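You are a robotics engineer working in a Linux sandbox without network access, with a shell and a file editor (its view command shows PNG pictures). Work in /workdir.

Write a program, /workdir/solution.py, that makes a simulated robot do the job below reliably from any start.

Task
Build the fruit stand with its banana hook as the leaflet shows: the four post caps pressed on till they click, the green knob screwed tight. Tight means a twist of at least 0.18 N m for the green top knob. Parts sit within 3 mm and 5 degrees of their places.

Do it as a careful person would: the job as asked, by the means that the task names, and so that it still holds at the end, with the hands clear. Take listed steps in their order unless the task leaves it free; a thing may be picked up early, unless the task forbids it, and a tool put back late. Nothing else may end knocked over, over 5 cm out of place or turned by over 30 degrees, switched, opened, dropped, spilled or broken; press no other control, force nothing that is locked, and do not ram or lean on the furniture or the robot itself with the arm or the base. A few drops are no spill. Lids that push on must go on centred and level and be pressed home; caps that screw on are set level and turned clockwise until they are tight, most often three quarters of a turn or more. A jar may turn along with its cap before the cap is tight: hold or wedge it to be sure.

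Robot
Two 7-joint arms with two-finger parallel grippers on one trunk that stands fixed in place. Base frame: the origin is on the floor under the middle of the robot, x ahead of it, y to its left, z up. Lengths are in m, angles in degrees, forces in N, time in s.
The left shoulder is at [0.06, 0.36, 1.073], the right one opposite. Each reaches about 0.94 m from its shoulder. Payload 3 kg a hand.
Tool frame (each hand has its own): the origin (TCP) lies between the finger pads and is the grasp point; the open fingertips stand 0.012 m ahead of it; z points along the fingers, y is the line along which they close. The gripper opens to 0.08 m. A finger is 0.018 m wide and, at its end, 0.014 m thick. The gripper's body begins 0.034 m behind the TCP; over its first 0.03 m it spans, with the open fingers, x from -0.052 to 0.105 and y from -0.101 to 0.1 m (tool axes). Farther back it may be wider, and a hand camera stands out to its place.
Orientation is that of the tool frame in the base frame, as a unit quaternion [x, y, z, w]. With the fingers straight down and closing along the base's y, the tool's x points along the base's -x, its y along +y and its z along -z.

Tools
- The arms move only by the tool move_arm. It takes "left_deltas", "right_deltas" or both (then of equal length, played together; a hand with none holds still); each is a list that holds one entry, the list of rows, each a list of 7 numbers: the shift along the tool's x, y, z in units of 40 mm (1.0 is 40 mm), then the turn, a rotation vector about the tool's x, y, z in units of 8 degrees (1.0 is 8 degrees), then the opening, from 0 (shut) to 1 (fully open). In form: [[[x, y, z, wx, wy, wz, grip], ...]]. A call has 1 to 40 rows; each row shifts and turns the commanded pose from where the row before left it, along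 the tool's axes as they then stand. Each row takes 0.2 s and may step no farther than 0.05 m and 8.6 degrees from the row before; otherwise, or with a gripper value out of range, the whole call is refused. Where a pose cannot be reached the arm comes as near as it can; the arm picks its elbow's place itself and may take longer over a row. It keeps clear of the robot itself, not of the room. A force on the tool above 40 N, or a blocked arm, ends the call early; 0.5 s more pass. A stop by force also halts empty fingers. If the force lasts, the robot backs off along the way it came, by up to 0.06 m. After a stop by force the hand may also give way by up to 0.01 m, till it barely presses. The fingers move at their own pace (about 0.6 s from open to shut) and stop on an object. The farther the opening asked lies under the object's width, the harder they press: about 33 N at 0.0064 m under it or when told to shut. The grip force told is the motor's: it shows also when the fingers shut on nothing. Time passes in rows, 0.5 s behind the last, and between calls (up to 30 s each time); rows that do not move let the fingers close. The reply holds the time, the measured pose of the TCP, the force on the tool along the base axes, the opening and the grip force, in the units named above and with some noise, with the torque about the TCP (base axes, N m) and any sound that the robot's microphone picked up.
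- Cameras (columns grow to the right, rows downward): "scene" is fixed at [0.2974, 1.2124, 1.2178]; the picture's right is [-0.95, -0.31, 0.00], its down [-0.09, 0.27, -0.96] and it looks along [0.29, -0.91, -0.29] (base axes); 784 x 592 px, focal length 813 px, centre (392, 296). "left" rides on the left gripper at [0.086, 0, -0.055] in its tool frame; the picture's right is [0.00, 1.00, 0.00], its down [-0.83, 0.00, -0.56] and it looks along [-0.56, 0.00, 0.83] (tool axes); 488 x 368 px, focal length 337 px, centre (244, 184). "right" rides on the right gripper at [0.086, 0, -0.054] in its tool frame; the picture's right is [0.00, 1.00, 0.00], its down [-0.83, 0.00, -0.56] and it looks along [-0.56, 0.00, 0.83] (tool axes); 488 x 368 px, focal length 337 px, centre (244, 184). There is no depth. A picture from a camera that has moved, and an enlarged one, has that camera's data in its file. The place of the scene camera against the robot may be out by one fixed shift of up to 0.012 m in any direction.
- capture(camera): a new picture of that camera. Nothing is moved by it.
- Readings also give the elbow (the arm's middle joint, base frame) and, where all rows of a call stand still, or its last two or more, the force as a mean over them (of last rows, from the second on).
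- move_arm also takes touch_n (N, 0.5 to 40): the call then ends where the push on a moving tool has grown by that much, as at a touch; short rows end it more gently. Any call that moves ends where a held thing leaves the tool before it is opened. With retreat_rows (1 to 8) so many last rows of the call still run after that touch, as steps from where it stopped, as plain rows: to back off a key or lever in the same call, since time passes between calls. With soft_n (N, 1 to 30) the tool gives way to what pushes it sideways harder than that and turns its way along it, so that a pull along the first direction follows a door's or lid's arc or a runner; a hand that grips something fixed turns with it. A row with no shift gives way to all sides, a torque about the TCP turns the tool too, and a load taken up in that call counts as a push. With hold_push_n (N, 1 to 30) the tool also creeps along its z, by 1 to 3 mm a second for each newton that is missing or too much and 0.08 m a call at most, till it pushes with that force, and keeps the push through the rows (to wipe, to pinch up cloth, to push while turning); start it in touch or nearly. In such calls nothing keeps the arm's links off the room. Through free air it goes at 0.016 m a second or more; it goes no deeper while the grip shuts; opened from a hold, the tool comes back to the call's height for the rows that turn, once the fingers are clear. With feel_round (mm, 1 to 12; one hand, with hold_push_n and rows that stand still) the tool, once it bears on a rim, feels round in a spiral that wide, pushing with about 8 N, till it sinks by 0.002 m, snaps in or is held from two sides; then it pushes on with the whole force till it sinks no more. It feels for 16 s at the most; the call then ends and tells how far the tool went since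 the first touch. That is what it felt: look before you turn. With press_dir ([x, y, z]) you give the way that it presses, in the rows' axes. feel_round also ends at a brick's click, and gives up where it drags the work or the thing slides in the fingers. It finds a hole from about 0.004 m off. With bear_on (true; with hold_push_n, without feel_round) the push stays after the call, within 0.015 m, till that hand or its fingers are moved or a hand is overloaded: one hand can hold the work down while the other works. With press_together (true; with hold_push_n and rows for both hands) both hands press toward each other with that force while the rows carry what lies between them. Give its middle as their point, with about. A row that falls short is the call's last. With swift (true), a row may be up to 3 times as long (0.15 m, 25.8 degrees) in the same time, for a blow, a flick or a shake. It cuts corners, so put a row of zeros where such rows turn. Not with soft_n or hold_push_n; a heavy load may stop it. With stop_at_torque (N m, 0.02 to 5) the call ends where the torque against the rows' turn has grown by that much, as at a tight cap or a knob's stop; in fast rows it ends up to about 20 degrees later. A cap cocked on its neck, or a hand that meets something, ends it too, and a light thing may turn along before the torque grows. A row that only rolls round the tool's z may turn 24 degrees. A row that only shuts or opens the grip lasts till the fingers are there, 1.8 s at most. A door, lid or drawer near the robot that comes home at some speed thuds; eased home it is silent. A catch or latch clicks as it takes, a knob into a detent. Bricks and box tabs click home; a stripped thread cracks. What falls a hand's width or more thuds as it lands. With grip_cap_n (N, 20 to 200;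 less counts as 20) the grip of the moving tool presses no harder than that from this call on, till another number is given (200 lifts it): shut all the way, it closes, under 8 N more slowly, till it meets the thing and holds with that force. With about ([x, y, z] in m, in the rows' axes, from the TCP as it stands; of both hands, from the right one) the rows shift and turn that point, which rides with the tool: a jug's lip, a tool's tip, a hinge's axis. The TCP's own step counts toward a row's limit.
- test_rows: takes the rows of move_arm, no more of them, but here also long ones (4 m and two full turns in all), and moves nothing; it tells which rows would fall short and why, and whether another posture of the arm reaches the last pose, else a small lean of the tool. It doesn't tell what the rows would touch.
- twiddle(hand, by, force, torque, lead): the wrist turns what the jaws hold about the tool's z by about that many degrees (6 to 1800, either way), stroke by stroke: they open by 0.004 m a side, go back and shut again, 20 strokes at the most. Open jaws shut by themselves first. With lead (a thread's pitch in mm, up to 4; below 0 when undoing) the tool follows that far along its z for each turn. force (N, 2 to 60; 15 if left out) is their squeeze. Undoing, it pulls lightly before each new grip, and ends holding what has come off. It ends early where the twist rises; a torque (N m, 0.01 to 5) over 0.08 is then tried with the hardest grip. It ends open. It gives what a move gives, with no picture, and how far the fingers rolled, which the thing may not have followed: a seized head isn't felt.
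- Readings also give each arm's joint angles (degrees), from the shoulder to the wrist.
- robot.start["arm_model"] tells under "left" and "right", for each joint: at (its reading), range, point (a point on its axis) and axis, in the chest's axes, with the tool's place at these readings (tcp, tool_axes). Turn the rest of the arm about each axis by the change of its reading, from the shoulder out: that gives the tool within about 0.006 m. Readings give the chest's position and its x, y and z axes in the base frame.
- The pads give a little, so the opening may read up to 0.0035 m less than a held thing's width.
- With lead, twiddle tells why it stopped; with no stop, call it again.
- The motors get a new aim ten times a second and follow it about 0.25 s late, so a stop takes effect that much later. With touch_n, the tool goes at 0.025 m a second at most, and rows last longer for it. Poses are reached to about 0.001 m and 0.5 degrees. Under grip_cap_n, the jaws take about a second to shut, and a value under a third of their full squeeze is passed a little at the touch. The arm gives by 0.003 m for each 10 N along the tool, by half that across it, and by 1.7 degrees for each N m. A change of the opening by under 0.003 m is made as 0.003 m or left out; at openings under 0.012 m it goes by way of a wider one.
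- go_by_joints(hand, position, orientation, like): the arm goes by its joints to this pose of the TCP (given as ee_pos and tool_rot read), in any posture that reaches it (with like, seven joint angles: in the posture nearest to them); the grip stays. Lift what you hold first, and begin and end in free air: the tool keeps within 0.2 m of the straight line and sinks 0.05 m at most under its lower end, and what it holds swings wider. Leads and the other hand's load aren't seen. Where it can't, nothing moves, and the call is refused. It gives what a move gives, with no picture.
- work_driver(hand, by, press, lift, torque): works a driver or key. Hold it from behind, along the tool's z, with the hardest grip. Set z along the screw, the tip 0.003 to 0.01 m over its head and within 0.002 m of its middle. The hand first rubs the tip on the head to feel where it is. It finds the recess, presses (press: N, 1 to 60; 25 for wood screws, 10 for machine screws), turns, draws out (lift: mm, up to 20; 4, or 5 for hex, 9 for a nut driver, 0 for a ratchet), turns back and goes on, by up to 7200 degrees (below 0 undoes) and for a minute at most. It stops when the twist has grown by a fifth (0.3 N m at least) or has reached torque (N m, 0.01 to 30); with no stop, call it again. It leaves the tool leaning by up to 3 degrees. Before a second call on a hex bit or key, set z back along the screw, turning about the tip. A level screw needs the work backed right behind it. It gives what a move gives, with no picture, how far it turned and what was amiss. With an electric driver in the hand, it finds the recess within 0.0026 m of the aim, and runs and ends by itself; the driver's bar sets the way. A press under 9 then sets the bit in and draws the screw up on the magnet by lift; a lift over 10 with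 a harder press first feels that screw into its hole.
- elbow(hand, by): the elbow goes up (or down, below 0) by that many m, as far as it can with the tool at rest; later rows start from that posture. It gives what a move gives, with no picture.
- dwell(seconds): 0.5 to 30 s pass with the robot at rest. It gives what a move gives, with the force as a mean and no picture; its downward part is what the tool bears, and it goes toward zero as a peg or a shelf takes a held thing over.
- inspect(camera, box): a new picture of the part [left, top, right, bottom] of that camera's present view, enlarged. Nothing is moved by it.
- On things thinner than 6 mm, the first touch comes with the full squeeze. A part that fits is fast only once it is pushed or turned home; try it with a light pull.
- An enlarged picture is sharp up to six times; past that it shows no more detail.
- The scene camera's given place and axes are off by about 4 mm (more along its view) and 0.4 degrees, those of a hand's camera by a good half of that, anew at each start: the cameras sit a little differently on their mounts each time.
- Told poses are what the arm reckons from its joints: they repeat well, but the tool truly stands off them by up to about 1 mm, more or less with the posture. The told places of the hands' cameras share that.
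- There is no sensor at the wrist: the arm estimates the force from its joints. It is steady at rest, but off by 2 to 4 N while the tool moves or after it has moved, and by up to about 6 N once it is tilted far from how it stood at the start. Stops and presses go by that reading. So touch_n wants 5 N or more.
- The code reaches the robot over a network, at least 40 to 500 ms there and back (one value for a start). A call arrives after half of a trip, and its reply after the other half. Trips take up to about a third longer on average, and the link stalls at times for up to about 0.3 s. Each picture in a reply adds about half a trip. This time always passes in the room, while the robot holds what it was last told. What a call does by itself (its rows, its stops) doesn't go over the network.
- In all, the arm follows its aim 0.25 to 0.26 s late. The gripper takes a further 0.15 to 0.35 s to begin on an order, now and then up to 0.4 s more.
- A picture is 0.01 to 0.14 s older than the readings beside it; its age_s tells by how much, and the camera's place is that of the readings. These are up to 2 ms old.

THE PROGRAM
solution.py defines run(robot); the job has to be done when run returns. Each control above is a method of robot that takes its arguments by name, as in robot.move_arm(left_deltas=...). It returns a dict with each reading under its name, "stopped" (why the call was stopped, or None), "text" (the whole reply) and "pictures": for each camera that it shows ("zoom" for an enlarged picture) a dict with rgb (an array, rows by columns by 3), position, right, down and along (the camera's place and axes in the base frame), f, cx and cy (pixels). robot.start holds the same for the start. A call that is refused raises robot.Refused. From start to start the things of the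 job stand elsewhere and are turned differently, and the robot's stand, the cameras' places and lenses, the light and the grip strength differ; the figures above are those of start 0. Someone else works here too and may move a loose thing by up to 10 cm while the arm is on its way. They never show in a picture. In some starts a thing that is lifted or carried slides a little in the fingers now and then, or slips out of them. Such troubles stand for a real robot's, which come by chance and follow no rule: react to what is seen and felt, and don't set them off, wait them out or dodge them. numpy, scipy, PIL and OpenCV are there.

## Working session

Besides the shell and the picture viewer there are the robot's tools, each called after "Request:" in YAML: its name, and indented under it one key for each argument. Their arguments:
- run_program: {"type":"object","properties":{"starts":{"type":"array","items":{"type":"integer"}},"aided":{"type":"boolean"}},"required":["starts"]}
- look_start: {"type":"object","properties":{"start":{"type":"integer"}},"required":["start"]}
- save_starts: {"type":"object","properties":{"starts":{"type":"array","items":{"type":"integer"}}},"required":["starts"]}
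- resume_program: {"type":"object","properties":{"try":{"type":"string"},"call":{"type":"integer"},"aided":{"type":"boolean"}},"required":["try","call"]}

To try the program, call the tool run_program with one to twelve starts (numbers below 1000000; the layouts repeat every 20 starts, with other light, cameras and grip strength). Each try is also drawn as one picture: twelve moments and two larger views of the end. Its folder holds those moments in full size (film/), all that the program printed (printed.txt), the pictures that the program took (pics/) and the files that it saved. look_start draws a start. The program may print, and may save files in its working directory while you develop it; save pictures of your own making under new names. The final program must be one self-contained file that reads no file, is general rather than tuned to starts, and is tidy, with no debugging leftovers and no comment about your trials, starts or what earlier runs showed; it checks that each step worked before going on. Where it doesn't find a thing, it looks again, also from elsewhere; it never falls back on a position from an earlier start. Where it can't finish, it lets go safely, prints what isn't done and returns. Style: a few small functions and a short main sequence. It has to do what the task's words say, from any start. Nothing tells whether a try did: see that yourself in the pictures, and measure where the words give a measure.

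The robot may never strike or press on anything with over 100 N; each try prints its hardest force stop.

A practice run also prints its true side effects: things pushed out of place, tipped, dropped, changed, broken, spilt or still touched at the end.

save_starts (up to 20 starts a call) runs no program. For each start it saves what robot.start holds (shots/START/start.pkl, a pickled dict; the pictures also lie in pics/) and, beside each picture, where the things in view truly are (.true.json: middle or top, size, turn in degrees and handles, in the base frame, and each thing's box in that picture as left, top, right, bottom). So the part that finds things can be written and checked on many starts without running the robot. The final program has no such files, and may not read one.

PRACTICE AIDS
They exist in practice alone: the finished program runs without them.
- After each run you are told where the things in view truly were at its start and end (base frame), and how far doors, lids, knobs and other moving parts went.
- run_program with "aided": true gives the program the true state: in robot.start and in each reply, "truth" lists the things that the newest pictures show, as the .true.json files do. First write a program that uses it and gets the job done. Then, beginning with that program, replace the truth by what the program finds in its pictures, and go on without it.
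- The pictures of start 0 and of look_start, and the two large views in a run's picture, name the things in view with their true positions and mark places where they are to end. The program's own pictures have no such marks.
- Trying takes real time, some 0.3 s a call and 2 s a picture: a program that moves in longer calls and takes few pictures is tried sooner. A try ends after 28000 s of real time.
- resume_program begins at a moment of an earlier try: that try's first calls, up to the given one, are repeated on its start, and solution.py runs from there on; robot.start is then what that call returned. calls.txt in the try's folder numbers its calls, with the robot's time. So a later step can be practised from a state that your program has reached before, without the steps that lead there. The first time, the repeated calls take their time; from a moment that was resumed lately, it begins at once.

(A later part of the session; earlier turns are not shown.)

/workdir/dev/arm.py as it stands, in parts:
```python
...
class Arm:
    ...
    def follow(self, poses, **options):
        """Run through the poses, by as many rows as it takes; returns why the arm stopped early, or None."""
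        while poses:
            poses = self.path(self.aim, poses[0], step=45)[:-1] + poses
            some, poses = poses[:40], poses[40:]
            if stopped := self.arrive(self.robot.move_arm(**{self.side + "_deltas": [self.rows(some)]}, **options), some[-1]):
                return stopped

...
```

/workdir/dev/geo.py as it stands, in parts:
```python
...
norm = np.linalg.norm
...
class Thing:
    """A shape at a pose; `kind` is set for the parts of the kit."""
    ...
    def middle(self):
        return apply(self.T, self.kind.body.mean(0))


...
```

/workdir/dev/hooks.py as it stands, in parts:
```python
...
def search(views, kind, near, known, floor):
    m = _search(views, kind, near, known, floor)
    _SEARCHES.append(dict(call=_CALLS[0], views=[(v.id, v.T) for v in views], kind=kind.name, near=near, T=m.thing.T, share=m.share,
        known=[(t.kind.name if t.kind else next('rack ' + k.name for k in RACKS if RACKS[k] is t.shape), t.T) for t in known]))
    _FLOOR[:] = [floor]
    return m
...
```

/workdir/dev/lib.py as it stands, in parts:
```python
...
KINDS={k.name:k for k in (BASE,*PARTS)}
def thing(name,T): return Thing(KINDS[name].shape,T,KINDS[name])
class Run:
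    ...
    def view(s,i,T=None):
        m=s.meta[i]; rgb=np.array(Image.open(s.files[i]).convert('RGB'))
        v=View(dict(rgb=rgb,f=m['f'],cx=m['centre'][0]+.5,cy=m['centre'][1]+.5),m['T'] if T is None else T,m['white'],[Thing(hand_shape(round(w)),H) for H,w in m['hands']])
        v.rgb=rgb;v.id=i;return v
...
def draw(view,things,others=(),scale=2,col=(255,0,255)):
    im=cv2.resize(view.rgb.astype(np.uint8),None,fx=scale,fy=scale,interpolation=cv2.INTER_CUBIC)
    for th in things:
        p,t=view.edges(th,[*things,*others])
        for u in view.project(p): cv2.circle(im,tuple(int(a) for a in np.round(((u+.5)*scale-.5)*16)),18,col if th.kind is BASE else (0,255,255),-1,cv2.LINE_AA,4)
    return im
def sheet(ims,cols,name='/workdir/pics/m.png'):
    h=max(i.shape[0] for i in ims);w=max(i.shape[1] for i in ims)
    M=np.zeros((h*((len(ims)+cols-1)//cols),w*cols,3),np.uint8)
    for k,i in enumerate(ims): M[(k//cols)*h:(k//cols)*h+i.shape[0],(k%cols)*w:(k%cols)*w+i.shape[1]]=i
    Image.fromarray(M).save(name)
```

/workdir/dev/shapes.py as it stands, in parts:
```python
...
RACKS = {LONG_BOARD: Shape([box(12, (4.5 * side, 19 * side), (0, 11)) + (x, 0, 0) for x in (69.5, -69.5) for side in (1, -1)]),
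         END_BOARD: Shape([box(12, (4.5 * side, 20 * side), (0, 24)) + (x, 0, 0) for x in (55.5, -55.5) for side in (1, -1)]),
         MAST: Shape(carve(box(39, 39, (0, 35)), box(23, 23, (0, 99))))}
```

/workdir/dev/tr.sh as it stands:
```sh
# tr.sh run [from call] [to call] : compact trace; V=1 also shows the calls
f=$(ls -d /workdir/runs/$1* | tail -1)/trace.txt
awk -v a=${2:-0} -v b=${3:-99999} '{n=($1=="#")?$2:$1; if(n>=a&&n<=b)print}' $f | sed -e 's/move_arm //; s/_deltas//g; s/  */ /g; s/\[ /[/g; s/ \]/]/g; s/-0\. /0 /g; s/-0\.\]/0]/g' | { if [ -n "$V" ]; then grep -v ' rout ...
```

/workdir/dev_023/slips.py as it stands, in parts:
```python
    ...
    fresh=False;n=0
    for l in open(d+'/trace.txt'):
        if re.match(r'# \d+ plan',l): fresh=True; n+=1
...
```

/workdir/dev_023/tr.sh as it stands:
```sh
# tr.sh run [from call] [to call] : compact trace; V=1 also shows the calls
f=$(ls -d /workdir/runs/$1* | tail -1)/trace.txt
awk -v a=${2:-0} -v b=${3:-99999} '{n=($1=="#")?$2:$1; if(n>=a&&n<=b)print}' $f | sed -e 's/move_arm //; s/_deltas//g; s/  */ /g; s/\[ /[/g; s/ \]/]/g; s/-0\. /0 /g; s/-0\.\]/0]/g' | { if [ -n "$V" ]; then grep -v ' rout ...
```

Request:
run_program:
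  starts: [122,129,100,101,103,104,105,106]

```text
start 122: the program ran to its end; ended at 1030 s after 432 calls; force stops 0; side effects: fc slat3 on the floor; picture: runs/024_start122/film.png
truly, at the start (base frame, m): bamboo base with posts middle [0.767, 0.017, 0.788], turned -88.0 degrees; long dark board middle [0.867, 0.325, 0.765], turned -90.0 degrees; floor slat middle [0.713, 0.325, 0.755], turned -90.0 degrees; long dark board middle [0.829, 0.325, 0.765], turned -90.0 degrees; floor slat middle [0.669, 0.325, 0.755], turned -90.0 degrees; long dark board middle [0.791, 0.325, 0.765], turned -90.0 degrees; floor slat middle [0.625, 0.325, 0.755], turned -90.0 degrees; long dark board middle [0.753, 0.325, 0.765], turned -90.0 degrees; floor slat middle [0.581, 0.325, 0.755], turned -90.0 degrees; end board with hand slot middle [0.865, -0.235, 0.782], turned -90.0 degrees; notched bearer middle [0.705, -0.165, 0.758], turned -90.0 degrees; end board with hand slot middle [0.825, -0.235, 0.782], turned -90.0 degrees; notched bearer middle [0.705, -0.21, 0.758], turned -90.0 degrees; mast middle [0.845, -0.385, 0.873], turned -90.0 degrees; banana hook arm middle [0.703, -0.265, 0.76], turned -90.0 degrees; green top knob middle [0.615, -0.365, 0.761], turned -90.0 degrees
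truly, at the end (base frame, m): bamboo base with posts middle [0.644, -0.001, 0.788], turned -90.0 degrees; long dark board middle [0.867, 0.325, 0.765], turned -90.0 degrees; floor slat middle [0.713, 0.325, 0.755], turned -90.0 degrees; long dark board middle [0.829, 0.325, 0.765], turned -90.0 degrees; floor slat middle [0.669, 0.325, 0.755], turned -90.0 degrees; long dark board middle [0.791, 0.325, 0.765], turned -90.0 degrees; floor slat middle [0.625, 0.325, 0.755], turned -90.0 degrees; long dark board middle [0.753, 0.325, 0.765], turned -90.0 degrees; floor slat middle [0.138, 0.318, 0.007], turned 113.0 degrees; end board with hand slot middle [0.865, -0.235, 0.782], turned -90.0 degrees; notched bearer middle [0.621, -0.061, 0.764], turned -90.0 degrees; end board with hand slot middle [0.825, -0.235, 0.782], turned -90.0 degrees; notched bearer middle [0.621, 0.06, 0.764], turned -90.0 degrees; mast middle [0.845, -0.385, 0.873], turned -90.0 degrees; banana hook arm middle [0.703, -0.265, 0.76], turned -90.0 degrees; green top knob middle [0.615, -0.365, 0.761], turned -90.0 degrees
Setback: the bearer is not in the right hand
Setback: the right arm stopped on its way: test drop
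Setback: the left arm stopped on its way: test drop
Setback: a slat is not to be found
Setback: the slat is not where it was
Setback: a slat is not to be found
Setback: a slat is not to be found
Setback: a slat is not to be found
SKIPPED 6 slat
Stopped: a step went wrong six times. Not built in: knob (1), cap (4), mast (1), hook arm (1), slat (4), end board (2), long board (4).

start 129: the program ran to its end; ended at 1152 s after 552 calls; force stops 0; side effects: none; picture: runs/024_start129/film.png
truly, at the start (base frame, m): bamboo base with posts middle [0.787, 0.013, 0.788], turned -89.0 degrees; long dark board middle [0.867, 0.325, 0.765], turned -90.0 degrees; floor slat middle [0.713, 0.325, 0.755], turned -90.0 degrees; long dark board middle [0.829, 0.325, 0.765], turned -90.0 degrees; floor slat middle [0.669, 0.325, 0.755], turned -90.0 degrees; long dark board middle [0.791, 0.325, 0.765], turned -90.0 degrees; floor slat middle [0.625, 0.325, 0.755], turned -90.0 degrees; long dark board middle [0.753, 0.325, 0.765], turned -90.0 degrees; floor slat middle [0.581, 0.325, 0.755], turned -90.0 degrees; end board with hand slot middle [0.865, -0.235, 0.782], turned -90.0 degrees; notched bearer middle [0.705, -0.165, 0.758], turned -90.0 degrees; end board with hand slot middle [0.825, -0.235, 0.782], turned -90.0 degrees; notched bearer middle [0.705, -0.21, 0.758], turned -90.0 degrees; mast middle [0.845, -0.385, 0.873], turned -90.0 degrees; banana hook arm middle [0.703, -0.265, 0.76], turned -90.0 degrees; green top knob middle [0.615, -0.365, 0.761], turned -90.0 degrees
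truly, at the end (base frame, m): bamboo base with posts middle [0.643, 0.002, 0.788], turned -90.0 degrees; long dark board middle [0.867, 0.325, 0.765], turned -90.0 degrees; floor slat middle [0.713, 0.325, 0.755], turned -90.0 degrees; long dark board middle [0.829, 0.325, 0.765], turned -90.0 degrees; floor slat middle [0.669, 0.325, 0.755], turned -90.0 degrees; long dark board middle [0.791, 0.325, 0.765], turned -90.0 degrees; floor slat middle [0.566, 0.001, 0.775], turned -90.0 degrees; long dark board middle [0.753, 0.325, 0.765], turned -90.0 degrees; floor slat middle [0.674, 0.001, 0.775], turned -90.0 degrees; end board with hand slot middle [0.621, -0.11, 0.794], turned -180.0 degrees; notched bearer middle [0.62, -0.059, 0.764], turned -90.0 degrees; end board with hand slot middle [0.62, 0.113, 0.794], turned 1.0 degrees; notched bearer middle [0.62, 0.061, 0.764], turned 90.0 degrees; mast middle [0.846, -0.386, 0.873], turned -91.0 degrees; banana hook arm middle [0.699, -0.265, 0.76], turned -91.0 degrees; green top knob middle [0.616, -0.363, 0.761], turned -91.0 degrees
Setback: the right arm stopped on its way: test drop
Setback: the left arm stopped on its way: out of reach
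Setback: the left arm stopped on its way: test drop
Setback: the end board is not in the right hand
Setback: the right arm stopped on its way: test drop
Setback: the end board is not in the right hand

start 100: the program ran to its end; ended at 1142 s after 517 calls; force stops 0; side effects: none; picture: runs/024_start100/film.png
truly, at the start (base frame, m): bamboo base with posts middle [0.701, 0.02, 0.788], turned -87.0 degrees; long dark board middle [0.867, 0.325, 0.765], turned -90.0 degrees; floor slat middle [0.713, 0.325, 0.755], turned -90.0 degrees; long dark board middle [0.829, 0.325, 0.765], turned -90.0 degrees; floor slat middle [0.669, 0.325, 0.755], turned -90.0 degrees; long dark board middle [0.791, 0.325, 0.765], turned -90.0 degrees; floor slat middle [0.625, 0.325, 0.755], turned -90.0 degrees; long dark board middle [0.753, 0.325, 0.765], turned -90.0 degrees; floor slat middle [0.581, 0.325, 0.755], turned -90.0 degrees; end board with hand slot middle [0.876, -0.227, 0.782], turned -89.0 degrees; notched bearer middle [0.714, -0.161, 0.758], turned -89.0 degrees; end board with hand slot middle [0.836, -0.228, 0.782], turned -89.0 degrees; notched bearer middle [0.715, -0.206, 0.758], turned -89.0 degrees; mast middle [0.859, -0.378, 0.873], turned -89.0 degrees; banana hook arm middle [0.714, -0.261, 0.76], turned -89.0 degrees; green top knob middle [0.629, -0.363, 0.761], turned -89.0 degrees
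truly, at the end (base frame, m): bamboo base with posts middle [0.643, 0.001, 0.788], turned -90.0 degrees; long dark board middle [0.867, 0.325, 0.765], turned -90.0 degrees; floor slat middle [0.713, 0.325, 0.755], turned -90.0 degrees; long dark board middle [0.829, 0.325, 0.765], turned -90.0 degrees; floor slat middle [0.567, -0.001, 0.775], turned -90.0 degrees; long dark board middle [0.791, 0.325, 0.765], turned -90.0 degrees; floor slat middle [0.561, 0.172, 0.747], turned -3.0 degrees; long dark board middle [0.753, 0.325, 0.765], turned -90.0 degrees; floor slat middle [0.674, 0.001, 0.775], turned -90.0 degrees; end board with hand slot middle [0.62, -0.111, 0.794], turned -180.0 degrees; notched bearer middle [0.62, -0.06, 0.764], turned -90.0 degrees; end board with hand slot middle [0.621, 0.113, 0.794], turned 0.0 degrees; notched bearer middle [0.62, 0.06, 0.764], turned -90.0 degrees; mast middle [0.862, -0.379, 0.873], turned -90.0 degrees; banana hook arm middle [0.716, -0.26, 0.76], turned -90.0 degrees; green top knob middle [0.632, -0.361, 0.761], turned -90.0 degrees
Setback: the right arm stopped on its way: test drop
Setback: the left arm stopped on its way: test drop
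Setback: the left arm stopped on its way: test drop
Setback: the slat is not where it was
Setback: the right arm stopped on its way: test drop

start 101: the program ran to its end; ended at 1107 s after 523 calls; force stops 0; side effects: none; picture: runs/024_start101/film.png
truly, at the start (base frame, m): bamboo base with posts middle [0.718, 0.021, 0.788], turned -90.0 degrees; long dark board middle [0.864, 0.308, 0.765], turned -92.0 degrees; floor slat middle [0.71, 0.313, 0.755], turned -92.0 degrees; long dark board middle [0.826, 0.309, 0.765], turned -92.0 degrees; floor slat middle [0.666, 0.315, 0.755], turned -92.0 degrees; long dark board middle [0.788, 0.31, 0.765], turned -92.0 degrees; floor slat middle [0.622, 0.316, 0.755], turned -92.0 degrees; long dark board middle [0.75, 0.312, 0.765], turned -92.0 degrees; floor slat middle [0.578, 0.318, 0.755], turned -92.0 degrees; end board with hand slot middle [0.863, -0.23, 0.782], turned -88.0 degrees; notched bearer middle [0.701, -0.165, 0.758], turned -88.0 degrees; end board with hand slot middle [0.823, -0.232, 0.782], turned -88.0 degrees; notched bearer middle [0.702, -0.21, 0.758], turned -88.0 degrees; mast middle [0.847, -0.381, 0.873], turned -88.0 degrees; banana hook arm middle [0.701, -0.265, 0.76], turned -88.0 degrees; green top knob middle [0.616, -0.367, 0.761], turned -88.0 degrees
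truly, at the end (base frame, m): bamboo base with posts middle [0.644, 0.002, 0.788], turned -90.0 degrees; long dark board middle [0.864, 0.308, 0.765], turned -92.0 degrees; floor slat middle [0.71, 0.313, 0.755], turned -92.0 degrees; long dark board middle [0.826, 0.309, 0.765], turned -92.0 degrees; floor slat middle [0.666, 0.315, 0.755], turned -92.0 degrees; long dark board middle [0.788, 0.31, 0.765], turned -92.0 degrees; floor slat middle [0.567, 0.002, 0.775], turned -90.0 degrees; long dark board middle [0.75, 0.312, 0.765], turned -92.0 degrees; floor slat middle [0.675, 0.003, 0.775], turned -91.0 degrees; end board with hand slot middle [0.62, -0.11, 0.794], turned -180.0 degrees; notched bearer middle [0.62, -0.058, 0.764], turned -90.0 degrees; end board with hand slot middle [0.62, 0.114, 0.794], turned -180.0 degrees; notched bearer middle [0.621, 0.063, 0.764], turned -90.0 degrees; mast middle [0.847, -0.381, 0.873], turned -88.0 degrees; banana hook arm middle [0.701, -0.267, 0.76], turned -92.0 degrees; green top knob middle [0.617, -0.367, 0.761], turned -88.0 degrees
Setback: the right arm stopped on its way: test drop
Setback: the right arm stopped on its way: test drop
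Setback: the left arm stopped on its way: test drop
Setback: the left arm stopped on its way: test drop
Setback: the right arm stopped on its way: test drop
Setback: the end board is not in the right hand

start 103: the program ran to its end; ended at 470 s after 277 calls; force stops 0; side effects: none; picture: runs/024_start103/film.png
truly, at the start (base frame, m): bamboo base with posts middle [0.75, 0.01, 0.788], turned -93.0 degrees; long dark board middle [0.867, 0.325, 0.765], turned -90.0 degrees; floor slat middle [0.713, 0.325, 0.755], turned -90.0 degrees; long dark board middle [0.829, 0.325, 0.765], turned -90.0 degrees; floor slat middle [0.669, 0.325, 0.755], turned -90.0 degrees; long dark board middle [0.791, 0.325, 0.765], turned -90.0 degrees; floor slat middle [0.625, 0.325, 0.755], turned -90.0 degrees; long dark board middle [0.753, 0.325, 0.765], turned -90.0 degrees; floor slat middle [0.581, 0.325, 0.755], turned -90.0 degrees; end board with hand slot middle [0.865, -0.235, 0.782], turned -90.0 degrees; notched bearer middle [0.705, -0.165, 0.758], turned -90.0 degrees; end board with hand slot middle [0.825, -0.235, 0.782], turned -90.0 degrees; notched bearer middle [0.705, -0.21, 0.758], turned -90.0 degrees; mast middle [0.845, -0.385, 0.873], turned -90.0 degrees; banana hook arm middle [0.703, -0.265, 0.76], turned -90.0 degrees; green top knob middle [0.615, -0.365, 0.761], turned -90.0 degrees
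truly, at the end (base frame, m): bamboo base with posts middle [0.643, 0.001, 0.788], turned -90.0 degrees; long dark board middle [0.867, 0.325, 0.765], turned -90.0 degrees; floor slat middle [0.713, 0.325, 0.755], turned -90.0 degrees; long dark board middle [0.829, 0.325, 0.765], turned -90.0 degrees; floor slat middle [0.669, 0.325, 0.755], turned -90.0 degrees; long dark board middle [0.791, 0.325, 0.765], turned -90.0 degrees; floor slat middle [0.566, 0.0, 0.775], turned -90.0 degrees; long dark board middle [0.753, 0.325, 0.765], turned -90.0 degrees; floor slat middle [0.673, 0.0, 0.775], turned -90.0 degrees; end board with hand slot middle [0.621, -0.111, 0.794], turned -180.0 degrees; notched bearer middle [0.62, -0.059, 0.764], turned -90.0 degrees; end board with hand slot middle [0.62, 0.113, 0.794], turned -180.0 degrees; notched bearer middle [0.62, 0.06, 0.764], turned -90.0 degrees; mast middle [0.846, -0.385, 0.873], turned -90.0 degrees; banana hook arm middle [0.704, -0.265, 0.76], turned -90.0 degrees; green top knob middle [0.616, -0.365, 0.761], turned -90.0 degrees
Setback: the right arm stopped on its way: test drop

start 104: the program ran to its end; ended at 1217 s after 610 calls; force stops 0; side effects: fc end0 is still touched; picture: runs/024_start104/film.png
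truly, at the start (base frame, m): bamboo base with posts middle [0.716, 0.017, 0.788], turned -90.0 degrees; long dark board middle [0.865, 0.313, 0.765], turned -89.0 degrees; floor slat middle [0.711, 0.31, 0.755], turned -89.0 degrees; long dark board middle [0.827, 0.312, 0.765], turned -89.0 degrees; floor slat middle [0.667, 0.31, 0.755], turned -89.0 degrees; long dark board middle [0.789, 0.312, 0.765], turned -89.0 degrees; floor slat middle [0.623, 0.309, 0.755], turned -89.0 degrees; long dark board middle [0.751, 0.311, 0.765], turned -89.0 degrees; floor slat middle [0.579, 0.308, 0.755], turned -89.0 degrees; end board with hand slot middle [0.864, -0.235, 0.782], turned -86.0 degrees; notched bearer middle [0.7, -0.176, 0.758], turned -86.0 degrees; end board with hand slot middle [0.824, -0.238, 0.782], turned -86.0 degrees; notched bearer middle [0.703, -0.221, 0.758], turned -86.0 degrees; mast middle [0.854, -0.386, 0.873], turned -86.0 degrees; banana hook arm middle [0.704, -0.276, 0.76], turned -86.0 degrees; green top knob middle [0.623, -0.382, 0.761], turned -86.0 degrees
truly, at the end (base frame, m): bamboo base with posts middle [0.644, 0.0, 0.788], turned -90.0 degrees; long dark board middle [0.865, 0.313, 0.765], turned -89.0 degrees; floor slat middle [0.711, 0.31, 0.755], turned -89.0 degrees; long dark board middle [0.827, 0.312, 0.765], turned -89.0 degrees; floor slat middle [0.667, 0.31, 0.755], turned -89.0 degrees; long dark board middle [0.789, 0.312, 0.765], turned -89.0 degrees; floor slat middle [0.567, -0.001, 0.775], turned -90.0 degrees; long dark board middle [0.751, 0.311, 0.765], turned -89.0 degrees; floor slat middle [0.676, -0.001, 0.775], turned -90.0 degrees; end board with hand slot middle [0.628, -0.301, 1.059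], turned -94.0 degrees; notched bearer middle [0.621, 0.06, 0.764], turned -90.0 degrees; end board with hand slot middle [0.622, 0.112, 0.794], turned -180.0 degrees; notched bearer middle [0.621, -0.06, 0.764], turned 90.0 degrees; mast middle [0.855, -0.386, 0.873], turned -86.0 degrees; banana hook arm middle [0.705, -0.276, 0.76], turned -86.0 degrees; green top knob middle [0.624, -0.382, 0.761], turned -86.0 degrees
Setback: the right arm stopped on its way: test drop
Setback: the stand is not where it was
Setback: the left arm stopped on its way: test drop
Setback: the left arm stopped on its way: test drop
Setback: the right arm stopped on its way: test drop
Setback: the right arm stopped on its way: test drop
Setback: there is no room to put the end board down
Setback: there is no room to put the end board down
Setback: there is no room to put the end board down
Setback: there is no room to put the end board down
Setback: there is no room to put the end board down
SKIPPED 11 end board
Stopped: a step went wrong six times. Not built in: knob (1), cap (4), mast (1), hook arm (1), slat (2), end board (1), long board (4).

start 105: the program ran to its end; ended at 765 s after 410 calls; force stops 1, the hardest at 40 N; side effects: none; picture: runs/024_start105/film.png
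truly, at the start (base frame, m): bamboo base with posts middle [0.745, 0.034, 0.788], turned -90.0 degrees; long dark board middle [0.867, 0.325, 0.765], turned -90.0 degrees; floor slat middle [0.713, 0.325, 0.755], turned -90.0 degrees; long dark board middle [0.829, 0.325, 0.765], turned -90.0 degrees; floor slat middle [0.669, 0.325, 0.755], turned -90.0 degrees; long dark board middle [0.791, 0.325, 0.765], turned -90.0 degrees; floor slat middle [0.625, 0.325, 0.755], turned -90.0 degrees; long dark board middle [0.753, 0.325, 0.765], turned -90.0 degrees; floor slat middle [0.581, 0.325, 0.755], turned -90.0 degrees; end board with hand slot middle [0.861, -0.231, 0.782], turned -89.0 degrees; notched bearer middle [0.699, -0.164, 0.758], turned -89.0 degrees; end board with hand slot middle [0.821, -0.231, 0.782], turned -89.0 degrees; notched bearer middle [0.7, -0.209, 0.758], turned -89.0 degrees; mast middle [0.844, -0.381, 0.873], turned -89.0 degrees; banana hook arm middle [0.699, -0.264, 0.76], turned -89.0 degrees; green top knob middle [0.613, -0.366, 0.761], turned -89.0 degrees
truly, at the end (base frame, m): bamboo base with posts middle [0.644, 0.001, 0.788], turned -90.0 degrees; long dark board middle [0.867, 0.325, 0.765], turned -90.0 degrees; floor slat middle [0.713, 0.325, 0.755], turned -90.0 degrees; long dark board middle [0.829, 0.325, 0.765], turned -90.0 degrees; floor slat middle [0.669, 0.325, 0.755], turned -90.0 degrees; long dark board middle [0.791, 0.325, 0.765], turned -90.0 degrees; floor slat middle [0.567, 0.0, 0.775], turned -89.0 degrees; long dark board middle [0.753, 0.325, 0.765], turned -90.0 degrees; floor slat middle [0.675, 0.0, 0.775], turned -89.0 degrees; end board with hand slot middle [0.622, -0.111, 0.794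], turned -180.0 degrees; notched bearer middle [0.62, 0.061, 0.764], turned -90.0 degrees; end board with hand slot middle [0.621, 0.113, 0.794], turned -180.0 degrees; notched bearer middle [0.622, -0.059, 0.764], turned -90.0 degrees; mast middle [0.844, -0.381, 0.873], turned -89.0 degrees; banana hook arm middle [0.699, -0.264, 0.76], turned -89.0 degrees; green top knob middle [0.613, -0.365, 0.761], turned -89.0 degrees
Setback: the bearer is not where it was
Setback: the stand is not where it was
Setback: the slat is not in the left hand
Setback: the right arm stopped on its way: test drop

start 106: the program ran to its end; ended at 1300 s after 552 calls; force stops 0; side effects: none; picture: runs/024_start106/film.png
truly, at the start (base frame, m): bamboo base with posts middle [0.723, 0.008, 0.788], turned -91.0 degrees; long dark board middle [0.864, 0.315, 0.765], turned -88.0 degrees; floor slat middle [0.711, 0.31, 0.755], turned -88.0 degrees; long dark board middle [0.826, 0.313, 0.765], turned -88.0 degrees; floor slat middle [0.667, 0.309, 0.755], turned -88.0 degrees; long dark board middle [0.788, 0.312, 0.765], turned -88.0 degrees; floor slat middle [0.623, 0.308, 0.755], turned -88.0 degrees; long dark board middle [0.75, 0.311, 0.765], turned -88.0 degrees; floor slat middle [0.579, 0.307, 0.755], turned -88.0 degrees; end board with hand slot middle [0.877, -0.238, 0.782], turned -87.0 degrees; notched bearer middle [0.714, -0.176, 0.758], turned -87.0 degrees; end board with hand slot middle [0.837, -0.24, 0.782], turned -87.0 degrees; notched bearer middle [0.716, -0.221, 0.758], turned -87.0 degrees; mast middle [0.865, -0.388, 0.873], turned -87.0 degrees; banana hook arm middle [0.717, -0.276, 0.76], turned -87.0 degrees; green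 top knob middle [0.634, -0.38, 0.761], turned -87.0 degrees
truly, at the end (base frame, m): bamboo base with posts middle [0.644, 0.001, 0.788], turned -90.0 degrees; long dark board middle [0.864, 0.315, 0.765], turned -88.0 degrees; floor slat middle [0.711, 0.31, 0.755], turned -88.0 degrees; long dark board middle [0.826, 0.313, 0.765], turned -88.0 degrees; floor slat middle [0.667, 0.309, 0.755], turned -88.0 degrees; long dark board middle [0.788, 0.312, 0.765], turned -88.0 degrees; floor slat middle [0.566, 0.002, 0.775], turned -89.0 degrees; long dark board middle [0.75, 0.311, 0.765], turned -88.0 degrees; floor slat middle [0.674, 0.001, 0.775], turned -90.0 degrees; end board with hand slot middle [0.877, -0.238, 0.782], turned -87.0 degrees; notched bearer middle [0.62, -0.059, 0.764], turned -90.0 degrees; end board with hand slot middle [0.599, 0.034, 0.783], turned -68.0 degrees; notched bearer middle [0.62, 0.061, 0.764], turned 90.0 degrees; mast middle [0.865, -0.388, 0.873], turned -87.0 degrees; banana hook arm middle [0.717, -0.276, 0.76], turned -87.0 degrees; green top knob middle [0.634, -0.38, 0.761], turned -87.0 degrees
Setback: the right arm stopped on its way: test drop
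Setback: the fingers met something over the bearer
Setback: the slat is not in the left hand
Setback: the right arm stopped on its way: test drop
Setback: a end board is not to be found
Setback: a end board is not to be found
Setback: a end board is not to be found
Setback: a end board is not to be found
Setback: a end board is not to be found
SKIPPED 10 end board
Stopped: a step went wrong six times. Not built in: knob (1), cap (4), mast (1), hook arm (1), slat (2), end board (2), long board (4).
```

```bash
cd /workdir; cat > dev/k.sh <<'EOF'
# k.sh RUN [from to]: key events of recovery
W=${W:-175} sh /workdir/dev/tr.sh "$@" | sed -e 's/np.float64//g; s/\(\.[0-9][0-9]\)[0-9]*/\1/g' | grep -E 'STEP|SETBACK|DROP|search|lost|plan|hand_over|  seen|put_down|drag|FAILED|SKIPPED|placed|left the'
EOF
for s in 122 106; do echo == $s; sh dev/k.sh 024_start$s | head -60; done
```

```text
== 122
# 0 === STEP 1 wall 0
# 24 === STEP 2 wall 61
# 45 === STEP 3 bearer wall 89
# 47 plan bearer right [705.84 -210.46 748.] hold [0. 0. 20.] [0. 0. -1.] cant 0.0 head 0.0 cost 21.2
# 56 TEST DROP bearer [705.28 -211.42 780.9]
# 58 SETBACK the bearer is not in the right hand
# 84 lost bearer [705.38 -211.32 781.1] 0.37 True
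# 84 search bearer near [705. -211. 781.] -> [705.93 -211.19 758.5] [1. 0. 0.] [0 0. 1.] 0.85
# 93 search close bearer near [706. -211. 758.] -> [705.49 -211.26 758.27] [1. 0.01 0] [0. 0. 1.] 0.88
# 95 plan bearer right [705.49 -211.29 747.77] hold [0. 0. 20.] [0. 0. -1.] cant 0.0 head 0.0 cost 21.1
# 120 placed bearer [0.11 0.31 0.03] [0 -0.12 0.26]
# 120 === STEP 4 bearer wall 229
# 122 plan bearer right [705.97 -165.55 748.] hold [0. 0. 20.] [0. 0. -1.] cant 0.0 head 0.0 cost 21.2
# 132 TEST DROP bearer [704.6 -166.02 882.1]
# 134 SETBACK the right arm stopped on its way: test drop
# 160 lost bearer [704.7 -165.82 883.3] 0.37 True
# 160 search bearer near [705. -166. 883.] -> [705.26 -165.38 758.5] [1. 0. 0.] [0 0 1.] 0.79
# 169 search close bearer near [705. -165. 758.] -> [704.73 -165.59 758.5] [1. 0. 0.] [0 0 1.] 0.87
# 169 plan bearer right [704.73 -165.59 748.] hold [0. 0. 20.] [0. 0. -1.] cant 0.0 head 0.0 cost 21.2
# 194 placed bearer [0.03 0.15 -0.09] [0.11 -0.03 0.05]
# 194 === STEP 5 wall 332
# 215 === STEP 6 slat wall 355
# 217 plan slat left [580.47 324.8 748.] hold [34. 0 16.38] [0.26 0 -0.97] cant 0.0 head -90.0 cost 15.6
# 227 TEST DROP slat [620.1 194.09 856.95]
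# 229 SETBACK the left arm stopped on its way: test drop
# 255 lost slat [619.75 193.86 856.95] 0.15 True
# 255 search slat near [620. 194. 857.] -> [533.12 232.35 757.39] [-0.01 1. 0.03] [0.42 0.03 -0.91] 0.47
# 264 search close slat near [533. 232. 757.] -> [530.71 232.06 746.83] [-0.02 -1. 0.08] [0.69 0.05 0.72] 0.43
# 273 search close slat near [620. 194. 857.] -> [562.05 153.2 798.07] [0.8 0.36 0.48] [-0.48 -0.09 0.87] 0.31
# 273 SETBACK a slat is not to be found
# 296 search slat near [620. 194. 857.] -> [534. 234.03 744.41] [0. 1. 0.] [0.42 0. -0.91] 0.53
# 305 search close slat near [534. 234. 744.] -> [533.43 228.25 746.23] [0. 1. 0] [0.38 0 -0.92] 0.61
# 305 plan slat left [530.74 228.25 752.7] hold [36. 0. 5.] [0 0. 1.] cant 0.0 head -90.0 cost 13.1
# 309 SETBACK the slat is not where it was
# 331 lost slat [533.43 228.25 746.23] 0.6 True
# 331 search slat near [533. 228. 746.] -> [534.54 232.97 744.47] [0. 1. 0.01] [0.44 0.01 -0.9] 0.53
# 340 search close slat near [535. 233. 744.] -> [535.64 218.7 743.65] [0. -1. 0.] [0.96 0. 0.29] 0.26
# 349 search close slat near [533. 228. 746.] -> [533.98 275.31 742.58] [0.04 -1. -0.03] [-0.23 -0.03 0.97] 0.34
# 349 SETBACK a slat is not to be found
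# 371 search slat near [533. 228. 746.] -> [534.62 230.05 745.09] [0 1. 0] [0.42 0 -0.91] 0.44
# 380 search close slat near [535. 230. 745.] -> [534.47 232.3 740.02] [0 1. 0.] [0.34 0. -0.94] 0.42
# 389 search close slat near [533. 228. 746.] -> [533.91 276.15 743.51] [-0.04 1. 0.01] [0.13 0.02 -0.99] 0.34
# 389 SETBACK a slat is not to be found
# 411 search slat near [533. 228. 746.] -> [534.41 235.46 743.67] [0 1. 0.01] [0.41 0.01 -0.91] 0.43
# 420 search close slat near [534. 235. 744.] -> [533.52 227.88 746.09] [0. 1. 0.] [0.4 0. -0.92] 0.43
# 430 search close slat near [533. 228. 746.] -> [530.87 235.34 750.94] [0.05 0.99 -0.12] [0.38 -0.13 -0.92] 0.42
# 430 SETBACK a slat is not to be found
# 430 SKIPPED a step went wrong six times
# 432 FAILED a step went wrong six times
== 106
# 0 === STEP 1 wall 0
# 24 === STEP 2 wall 57
# 45 === STEP 3 bearer wall 80
# 47 plan bearer right [716.31 -221.2 748.] hold [0. 0. 20.] [0. 0. -1.] cant 0.0 head 3.0 cost 21.2
# 57 TEST DROP bearer [704.78 -122.52 883.1]
# 59 SETBACK the right arm stopped on its way: test drop
# 85 lost bearer [704.56 -122.2 882.6] 0.27 True
# 85 lost bearer [714.29 -176.32 758.5] 0.37 False
# 85 search bearer near [705. -122. 883.] -> [699.07 -136.03 747.] [-1. 0 0.] [0. -1. 0] 0.79
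# 94 search close bearer near [699. -136. 747.] -> [698.86 -136.23 747.] [1. 0. 0] [0. -1. 0] 0.89
# 94 search bearer near [714. -176. 759.] -> [718.36 -189.21 758.5] [-0.96 -0.29 0] [0 0 1.] 0.87
# 103 search close bearer near [718. -189. 758.] -> [718.04 -188.99 758.5] [-0.96 -0.29 0.] [0. 0 1.] 0.89
# 103 drag bearer left [698.86 -136.23 747.] by [-120. -0.47 0.] at [670.86 -136.34 768.] [0. 0 -1.] 188.1
# 123 search close bearer near [579. -137. 747.] -> [578.97 -138.23 747.] [1. 0 0] [0 -1. 0] 0.85
# 123 plan bearer right [578.98 -127.73 747.] hold [-48. 2. 10.5] [0. -1. 0.] cant 0.0 head -0.0 cost 9.9
# 131 SETBACK the fingers met something over the bearer
# 157 lost bearer [579.29 -138.41 747.] 0.72 True
# 157 search bearer near [579. -138. 747.] -> [578.56 -138.65 747.] [-1. 0 0.] [0. -1. 0] 0.71
# 166 search close bearer near [579. -139. 747.] -> [579.32 -138.36 747.] [1. 0 0] [0 -1. 0] 0.88
# 166 plan bearer right [579.33 -127.86 747.] hold [-60.52 1.93 10.5] [0.26 -0.97 0.] cant 0.0 head -0.0 cost 20.3
# 176 hand_over bearer right hold [36. 0 22.] [0 0. -1.] from [-60.52 1.93 10.5] 16.7
# 209 placed bearer [0.1 -0.35 0.01] [-0.23 0.02 0.08]
# 209 === STEP 4 bearer wall 404
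# 211 plan bearer right [717.89 -188.99 748.] hold [36. 0 20.] [0 0. -1.] cant 0.0 head 17.0 cost 23.0
# 236 placed bearer [-0.35 -0.25 0.03] [0.23 0.03 -0.08]
# 236 === STEP 5 wall 430
# 257 === STEP 6 slat wall 451
# 259 plan slat left [578.56 307.07 748.] hold [34. 0 16.38] [0.26 0 -0.97] cant 0.0 head -89.0 cost 16.3
# 284 placed slat [-0.27 -0.18 -0.04] [0.04 -0.26 -0.03]
# 284 === STEP 9 slat wall 476
# 286 plan slat left [622.57 307.87 748.] hold [34. 0 14.5] [0 0. -1.] cant 0.0 head -89.0 cost 16.8
# 300 TEST DROP slat [566.2 0.79 796.25]
# 302 SETBACK the slat is not in the left hand
# 329 lost slat [566.11 0.8 796.1] 0.43 True
# 329 search slat near [566. 1. 796.] -> [564.53 0.66 782.] [0. -1. 0.] [0 0. 1.] 0.81
# 338 search close slat near [565. 1. 782.] -> [566.26 1.05 775.] [0 1. 0.] [0 0 1.] 0.8
# 340 plan slat right [566.26 1.05 768.] hold [-34. 0. 16.38] [-0.26 0. -0.97] cant 0.0 head 90.0 cost 16.6
# 365 placed slat [0.99 0.32 0.45] [-0.23 0.39 0.12]
# 365 === STEP 10 end board wall 579
# 367 plan end board right [837.16 -239.77 748.] hold [0. 0. 60.] [0. 0. -1.] cant 0.0 head 93.0 cost 12.1
# 377 TEST DROP end board [694.06 -4.74 912.1]
# 379 SETBACK the right arm stopped on its way: test drop
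# 406 lost end board [693.66 -4.74 912.2] 0.16 True
# 406 search end board near [694. -5. 912.] -> [697.38 0.98 800.07] [-0.02 1. 0.08] [0.57 0.07 -0.82] 0.26
# 415 search close end board near [694. -5. 912.] -> [702.53 -16.27 812.08] [0.03 -1. -0.04] [0.41 -0.03 0.91] 0.34
# 415 SETBACK a end board is not to be found
# 440 search end board near [694. -5. 912.] -> [697.59 12.06 794.] [-0.01 -1. 0] [0 0 1.] 0.23
# 449 search close end board near [694. -5. 912.] -> [677.75 24.6 816.] [0.36 -0.93 0] [0. 0. 1.] 0.16
# 449 SETBACK a end board is not to be found
# 474 search end board near [694. -5. 912.] -> [708.01 17.87 799.7] [0 -1. 0.] [1. 0 0.] 0.3
# 483 search close end board near [694. -5. 912.] -> [689.01 16.34 816.] [-0.07 -1. 0] [0. 0 1.] 0.29
# 483 SETBACK a end board is not to be found
# 507 search end board near [694. -5. 912.] -> [705.45 14.87 811.85] [-0.17 -0.92 0.35] [0.41 -0.39 -0.83] 0.33
# 516 search close end board near [694. -5. 912.] -> [700.85 -18.79 815.01] [0 1. 0.] [0.44 0 0.9] 0.24
# 516 SETBACK a end board is not to be found
# 541 search end board near [694. -5. 912.] -> [695.39 -4.39 795.84] [0.05 1. 0.05] [0.7 0 -0.72] 0.31
# 550 search close end board near [694. -5. 912.] -> [676.53 -2.27 805.58] [0 -1. 0] [0.35 0. -0.94] 0.36
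# 550 SETBACK a end board is not to be found
# 550 SKIPPED a step went wrong six times
# 552 FAILED a step went wrong six times
```

```bash
cd /workdir; cat dev/slips.py; for d in runs/017* runs/018* runs/019* runs/02[0-4]*; do grep -H -E 'left the|is gone|no longer|slipped' $d/trace.txt | sed -e 's/\/trace.txt//; s/runs\///; s/move_arm//' | cut -c1-120; done | head -50
```

```text
import glob,re,sys,numpy as np
for d in sorted(glob.glob(f'/workdir/runs/{sys.argv[1]}*')):
    fresh=False;n=0
    for l in open(d+'/trace.txt'):
        if re.match(r'# \d+ plan',l): fresh=True; n+=1
        if 'left the tool' in l and l[0]=='#': print(d[-8:],l[:40].strip(),'LEFT THE TOOL')
        m=re.match(r'# (\d+) measure (.*) part \[(.*?)\] \[(.*?)\].*share ([\d.]+)',l)
        if m:
            s=np.array(m[3].split(),float); r=np.array(m[4].split(),float)
            if np.abs(s).max()>1.8 or np.abs(r).max()>1.2 or float(m[5])<0.45:
                if not (m[2]=='hook arm' and not fresh): print(d[-8:],m[1],m[2],'first' if fresh else '     ',s.round(1),r.round(1),m[5])
            fresh=False
    print(d[-8:],'picks',n)
017_start100:170  left {'left_deltas': 12} [0.6649, 0.3058, 0.8358] F [-0.1, 0.2, -0.5] w 0.0 stopped in row 3 (left han
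017_start100:# 170 SETBACK the left arm stopped on its way: stopped in row 3 (left hand): the held thing left the tool; 
017_start102:194  left {'left_deltas': 15} [0.7127, 0.3255, 0.8869] F [0.7, -0.4, -0.3] w 0.0 stopped in row 3 (left han
017_start102:# 194 SETBACK the left arm stopped on its way: stopped in row 3 (left hand): the held thing left the tool; 
022_start100:193  left {'left_deltas': 7} [0.6248, 0.3247, 0.7954] F [-2.0, -1.1, -0.5] w 0.0 E [0.2891, 0.3519, 1.306] 
022_start102:82  right {'right_deltas': 8} [0.6919, -0.1034, 0.8928] F [1.7, 2.7, 2.3] w 0.0 E [0.287, -0.2591, 1.286] J
022_start102:# 82 SETBACK the right arm stopped on its way: stopped in row 7 (right hand): the held thing left the tool;
022_start113:181  left {'left_deltas': 7} [0.6635, 0.3072, 0.792] F [0.7, -0.2, 2.5] w 0.0 E [0.3079, 0.3471, 1.2852] J 
022_start119:59  right {'right_deltas': 7} [0.6795, 0.0753, 0.7869] F [-0.4, -1.2, 1.5] w 0.0 E [0.3209, -0.1839, 1.1619
022_start119:96  left {'left_deltas': 7} [0.678, 0.0744, 0.8165] F [-1.9, -0.2, -0.7] w 0.0 E [0.3121, 0.2531, 1.2508] J
023_start122:654  right {'right_deltas': 17} [0.7299, -0.2644, 0.9627] F [1.6, -0.4, -0.6] w 0.0 E [0.2859, -0.366, 1.30
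023_start122:# 654 SETBACK the right arm stopped on its way: stopped in row 5 (right hand): the held thing left the tool
023_start125:165  left {'left_deltas': 12} [0.6301, 0.235, 0.8395] F [0.2, 1.0, 1.9] w 0.0 E [0.2752, 0.341, 1.3188] J [
023_start125:# 165 SETBACK the left arm stopped on its way: stopped in row 6 (left hand): the held thing left the tool; 
023_start125:609  right {'right_deltas': 17} [0.7263, -0.2627, 0.9782] F [1.6, 0.0, -0.4] w 0.0 E [0.2749, -0.338, 1.317
023_start125:# 609 SETBACK the right arm stopped on its way: stopped in row 6 (right hand): the held thing left the tool
023_start126:132  left {'left_deltas': 13} [0.603, 0.2605, 0.8643] F [1.6, 2.6, -1.4] w 0.0 E [0.2401, 0.3341, 1.3441] J
023_start126:# 132 SETBACK the left arm stopped on its way: stopped in row 6 (left hand): the held thing left the tool; 
023_start126:618  right {'right_deltas': 17} [0.7329, -0.1683, 1.0652] F [1.5, 1.8, 2.0] w 0.0 E [0.2818, -0.3279, 1.309
023_start126:# 618 SETBACK the right arm stopped on its way: stopped in row 13 (right hand): the held thing left the too
023_start127:547  right {'right_deltas': 7} [0.7251, -0.2596, 0.808] F [-0.9, -0.2, -1.3] w 0.0 E [0.3281, -0.309, 1.253
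023_start127:609  right {'right_deltas': 7} [0.6088, -0.3587, 0.8058] F [-1.0, -0.6, -0.6] w 0.0 E [0.2741, -0.331, 1.31
023_start128:572  right {'right_deltas': 7} [0.7343, -0.2589, 0.8078] F [0.5, 0.2, 0.0] w 0.0 E [0.3319, -0.3071, 1.2459
023_start129:266  right {'right_deltas': 7} [0.8641, -0.2531, 0.8537] F [0.0, -0.7, 0.8] w 0.0 E [0.3811, -0.332, 1.1241
024_start129:330  right {'right_deltas': 7} [0.8251, -0.2358, 0.8417] F [-1.4, 1.8, -0.2] w 0.0 E [0.364, -0.2833, 1.162
```

```bash
cd /workdir/dev; cat > sv.py <<'EOF'
"""sv.py run:call ... : redo a logged search, show the overlay (R=1 redo; otherwise logged result)"""
from lib import *
import lib
lib.dbg=(lambda *a: print(*a) if a[0]=='  cand' else 0) if os.environ.get('V') else lambda *a:0
def load(arg):
    pat,call,*n=arg.split(':'); r=Run(pat); _,_,S,F=pickle.load(open(r.dir+'/log.pkl','rb'))
    s=[s for s in S if s['call']==int(call)][int(n[0]) if n else 0]
    known=[Thing(RACKS[KINDS[n[5:]]],T) if n.startswith('rack') else thing(n,T) for n,T in s['known']]
    return r,s,[r.view(i,T) for i,T in s['views']],KINDS[s['kind']],known,F[0]
if __name__=='__main__':
    ims=[]
    for arg in sys.argv[1:]:
        r,s,vs,kind,known,floor=load(arg); th=thing(kind.name,s['T']); share=s['share']; t0=time.time()
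        if os.environ.get('R'): th,share,_=search(vs,kind,s['near'],known,floor)
        print(arg,kind.name,'near',s['near'].round(),'->',th.middle.round(1),th.T[:3,0],th.T[:3,2],round(share,2),round(time.time()-t0),'s')
        for v in sorted(vs,key=lambda v:norm(v.eye-s['near']))[:int(os.environ.get('N',4))]: ims.append(draw(v,[th],known,1.0))
    sheet(ims,int(os.environ.get('COLS',2)))
EOF
N=2 python3 sv.py 024_start106:406 024_start106:415
```

```text
024_start106:406 end board near [694.  -5. 912.] -> [697.4   1.  800.1] [-0.02  1.    0.08] [ 0.57  0.07 -0.82] 0.26 0 s
024_start106:415 end board near [694.  -5. 912.] -> [702.5 -16.3 812.1] [ 0.03 -1.   -0.04] [ 0.41 -0.03  0.91] 0.34 0 s
```

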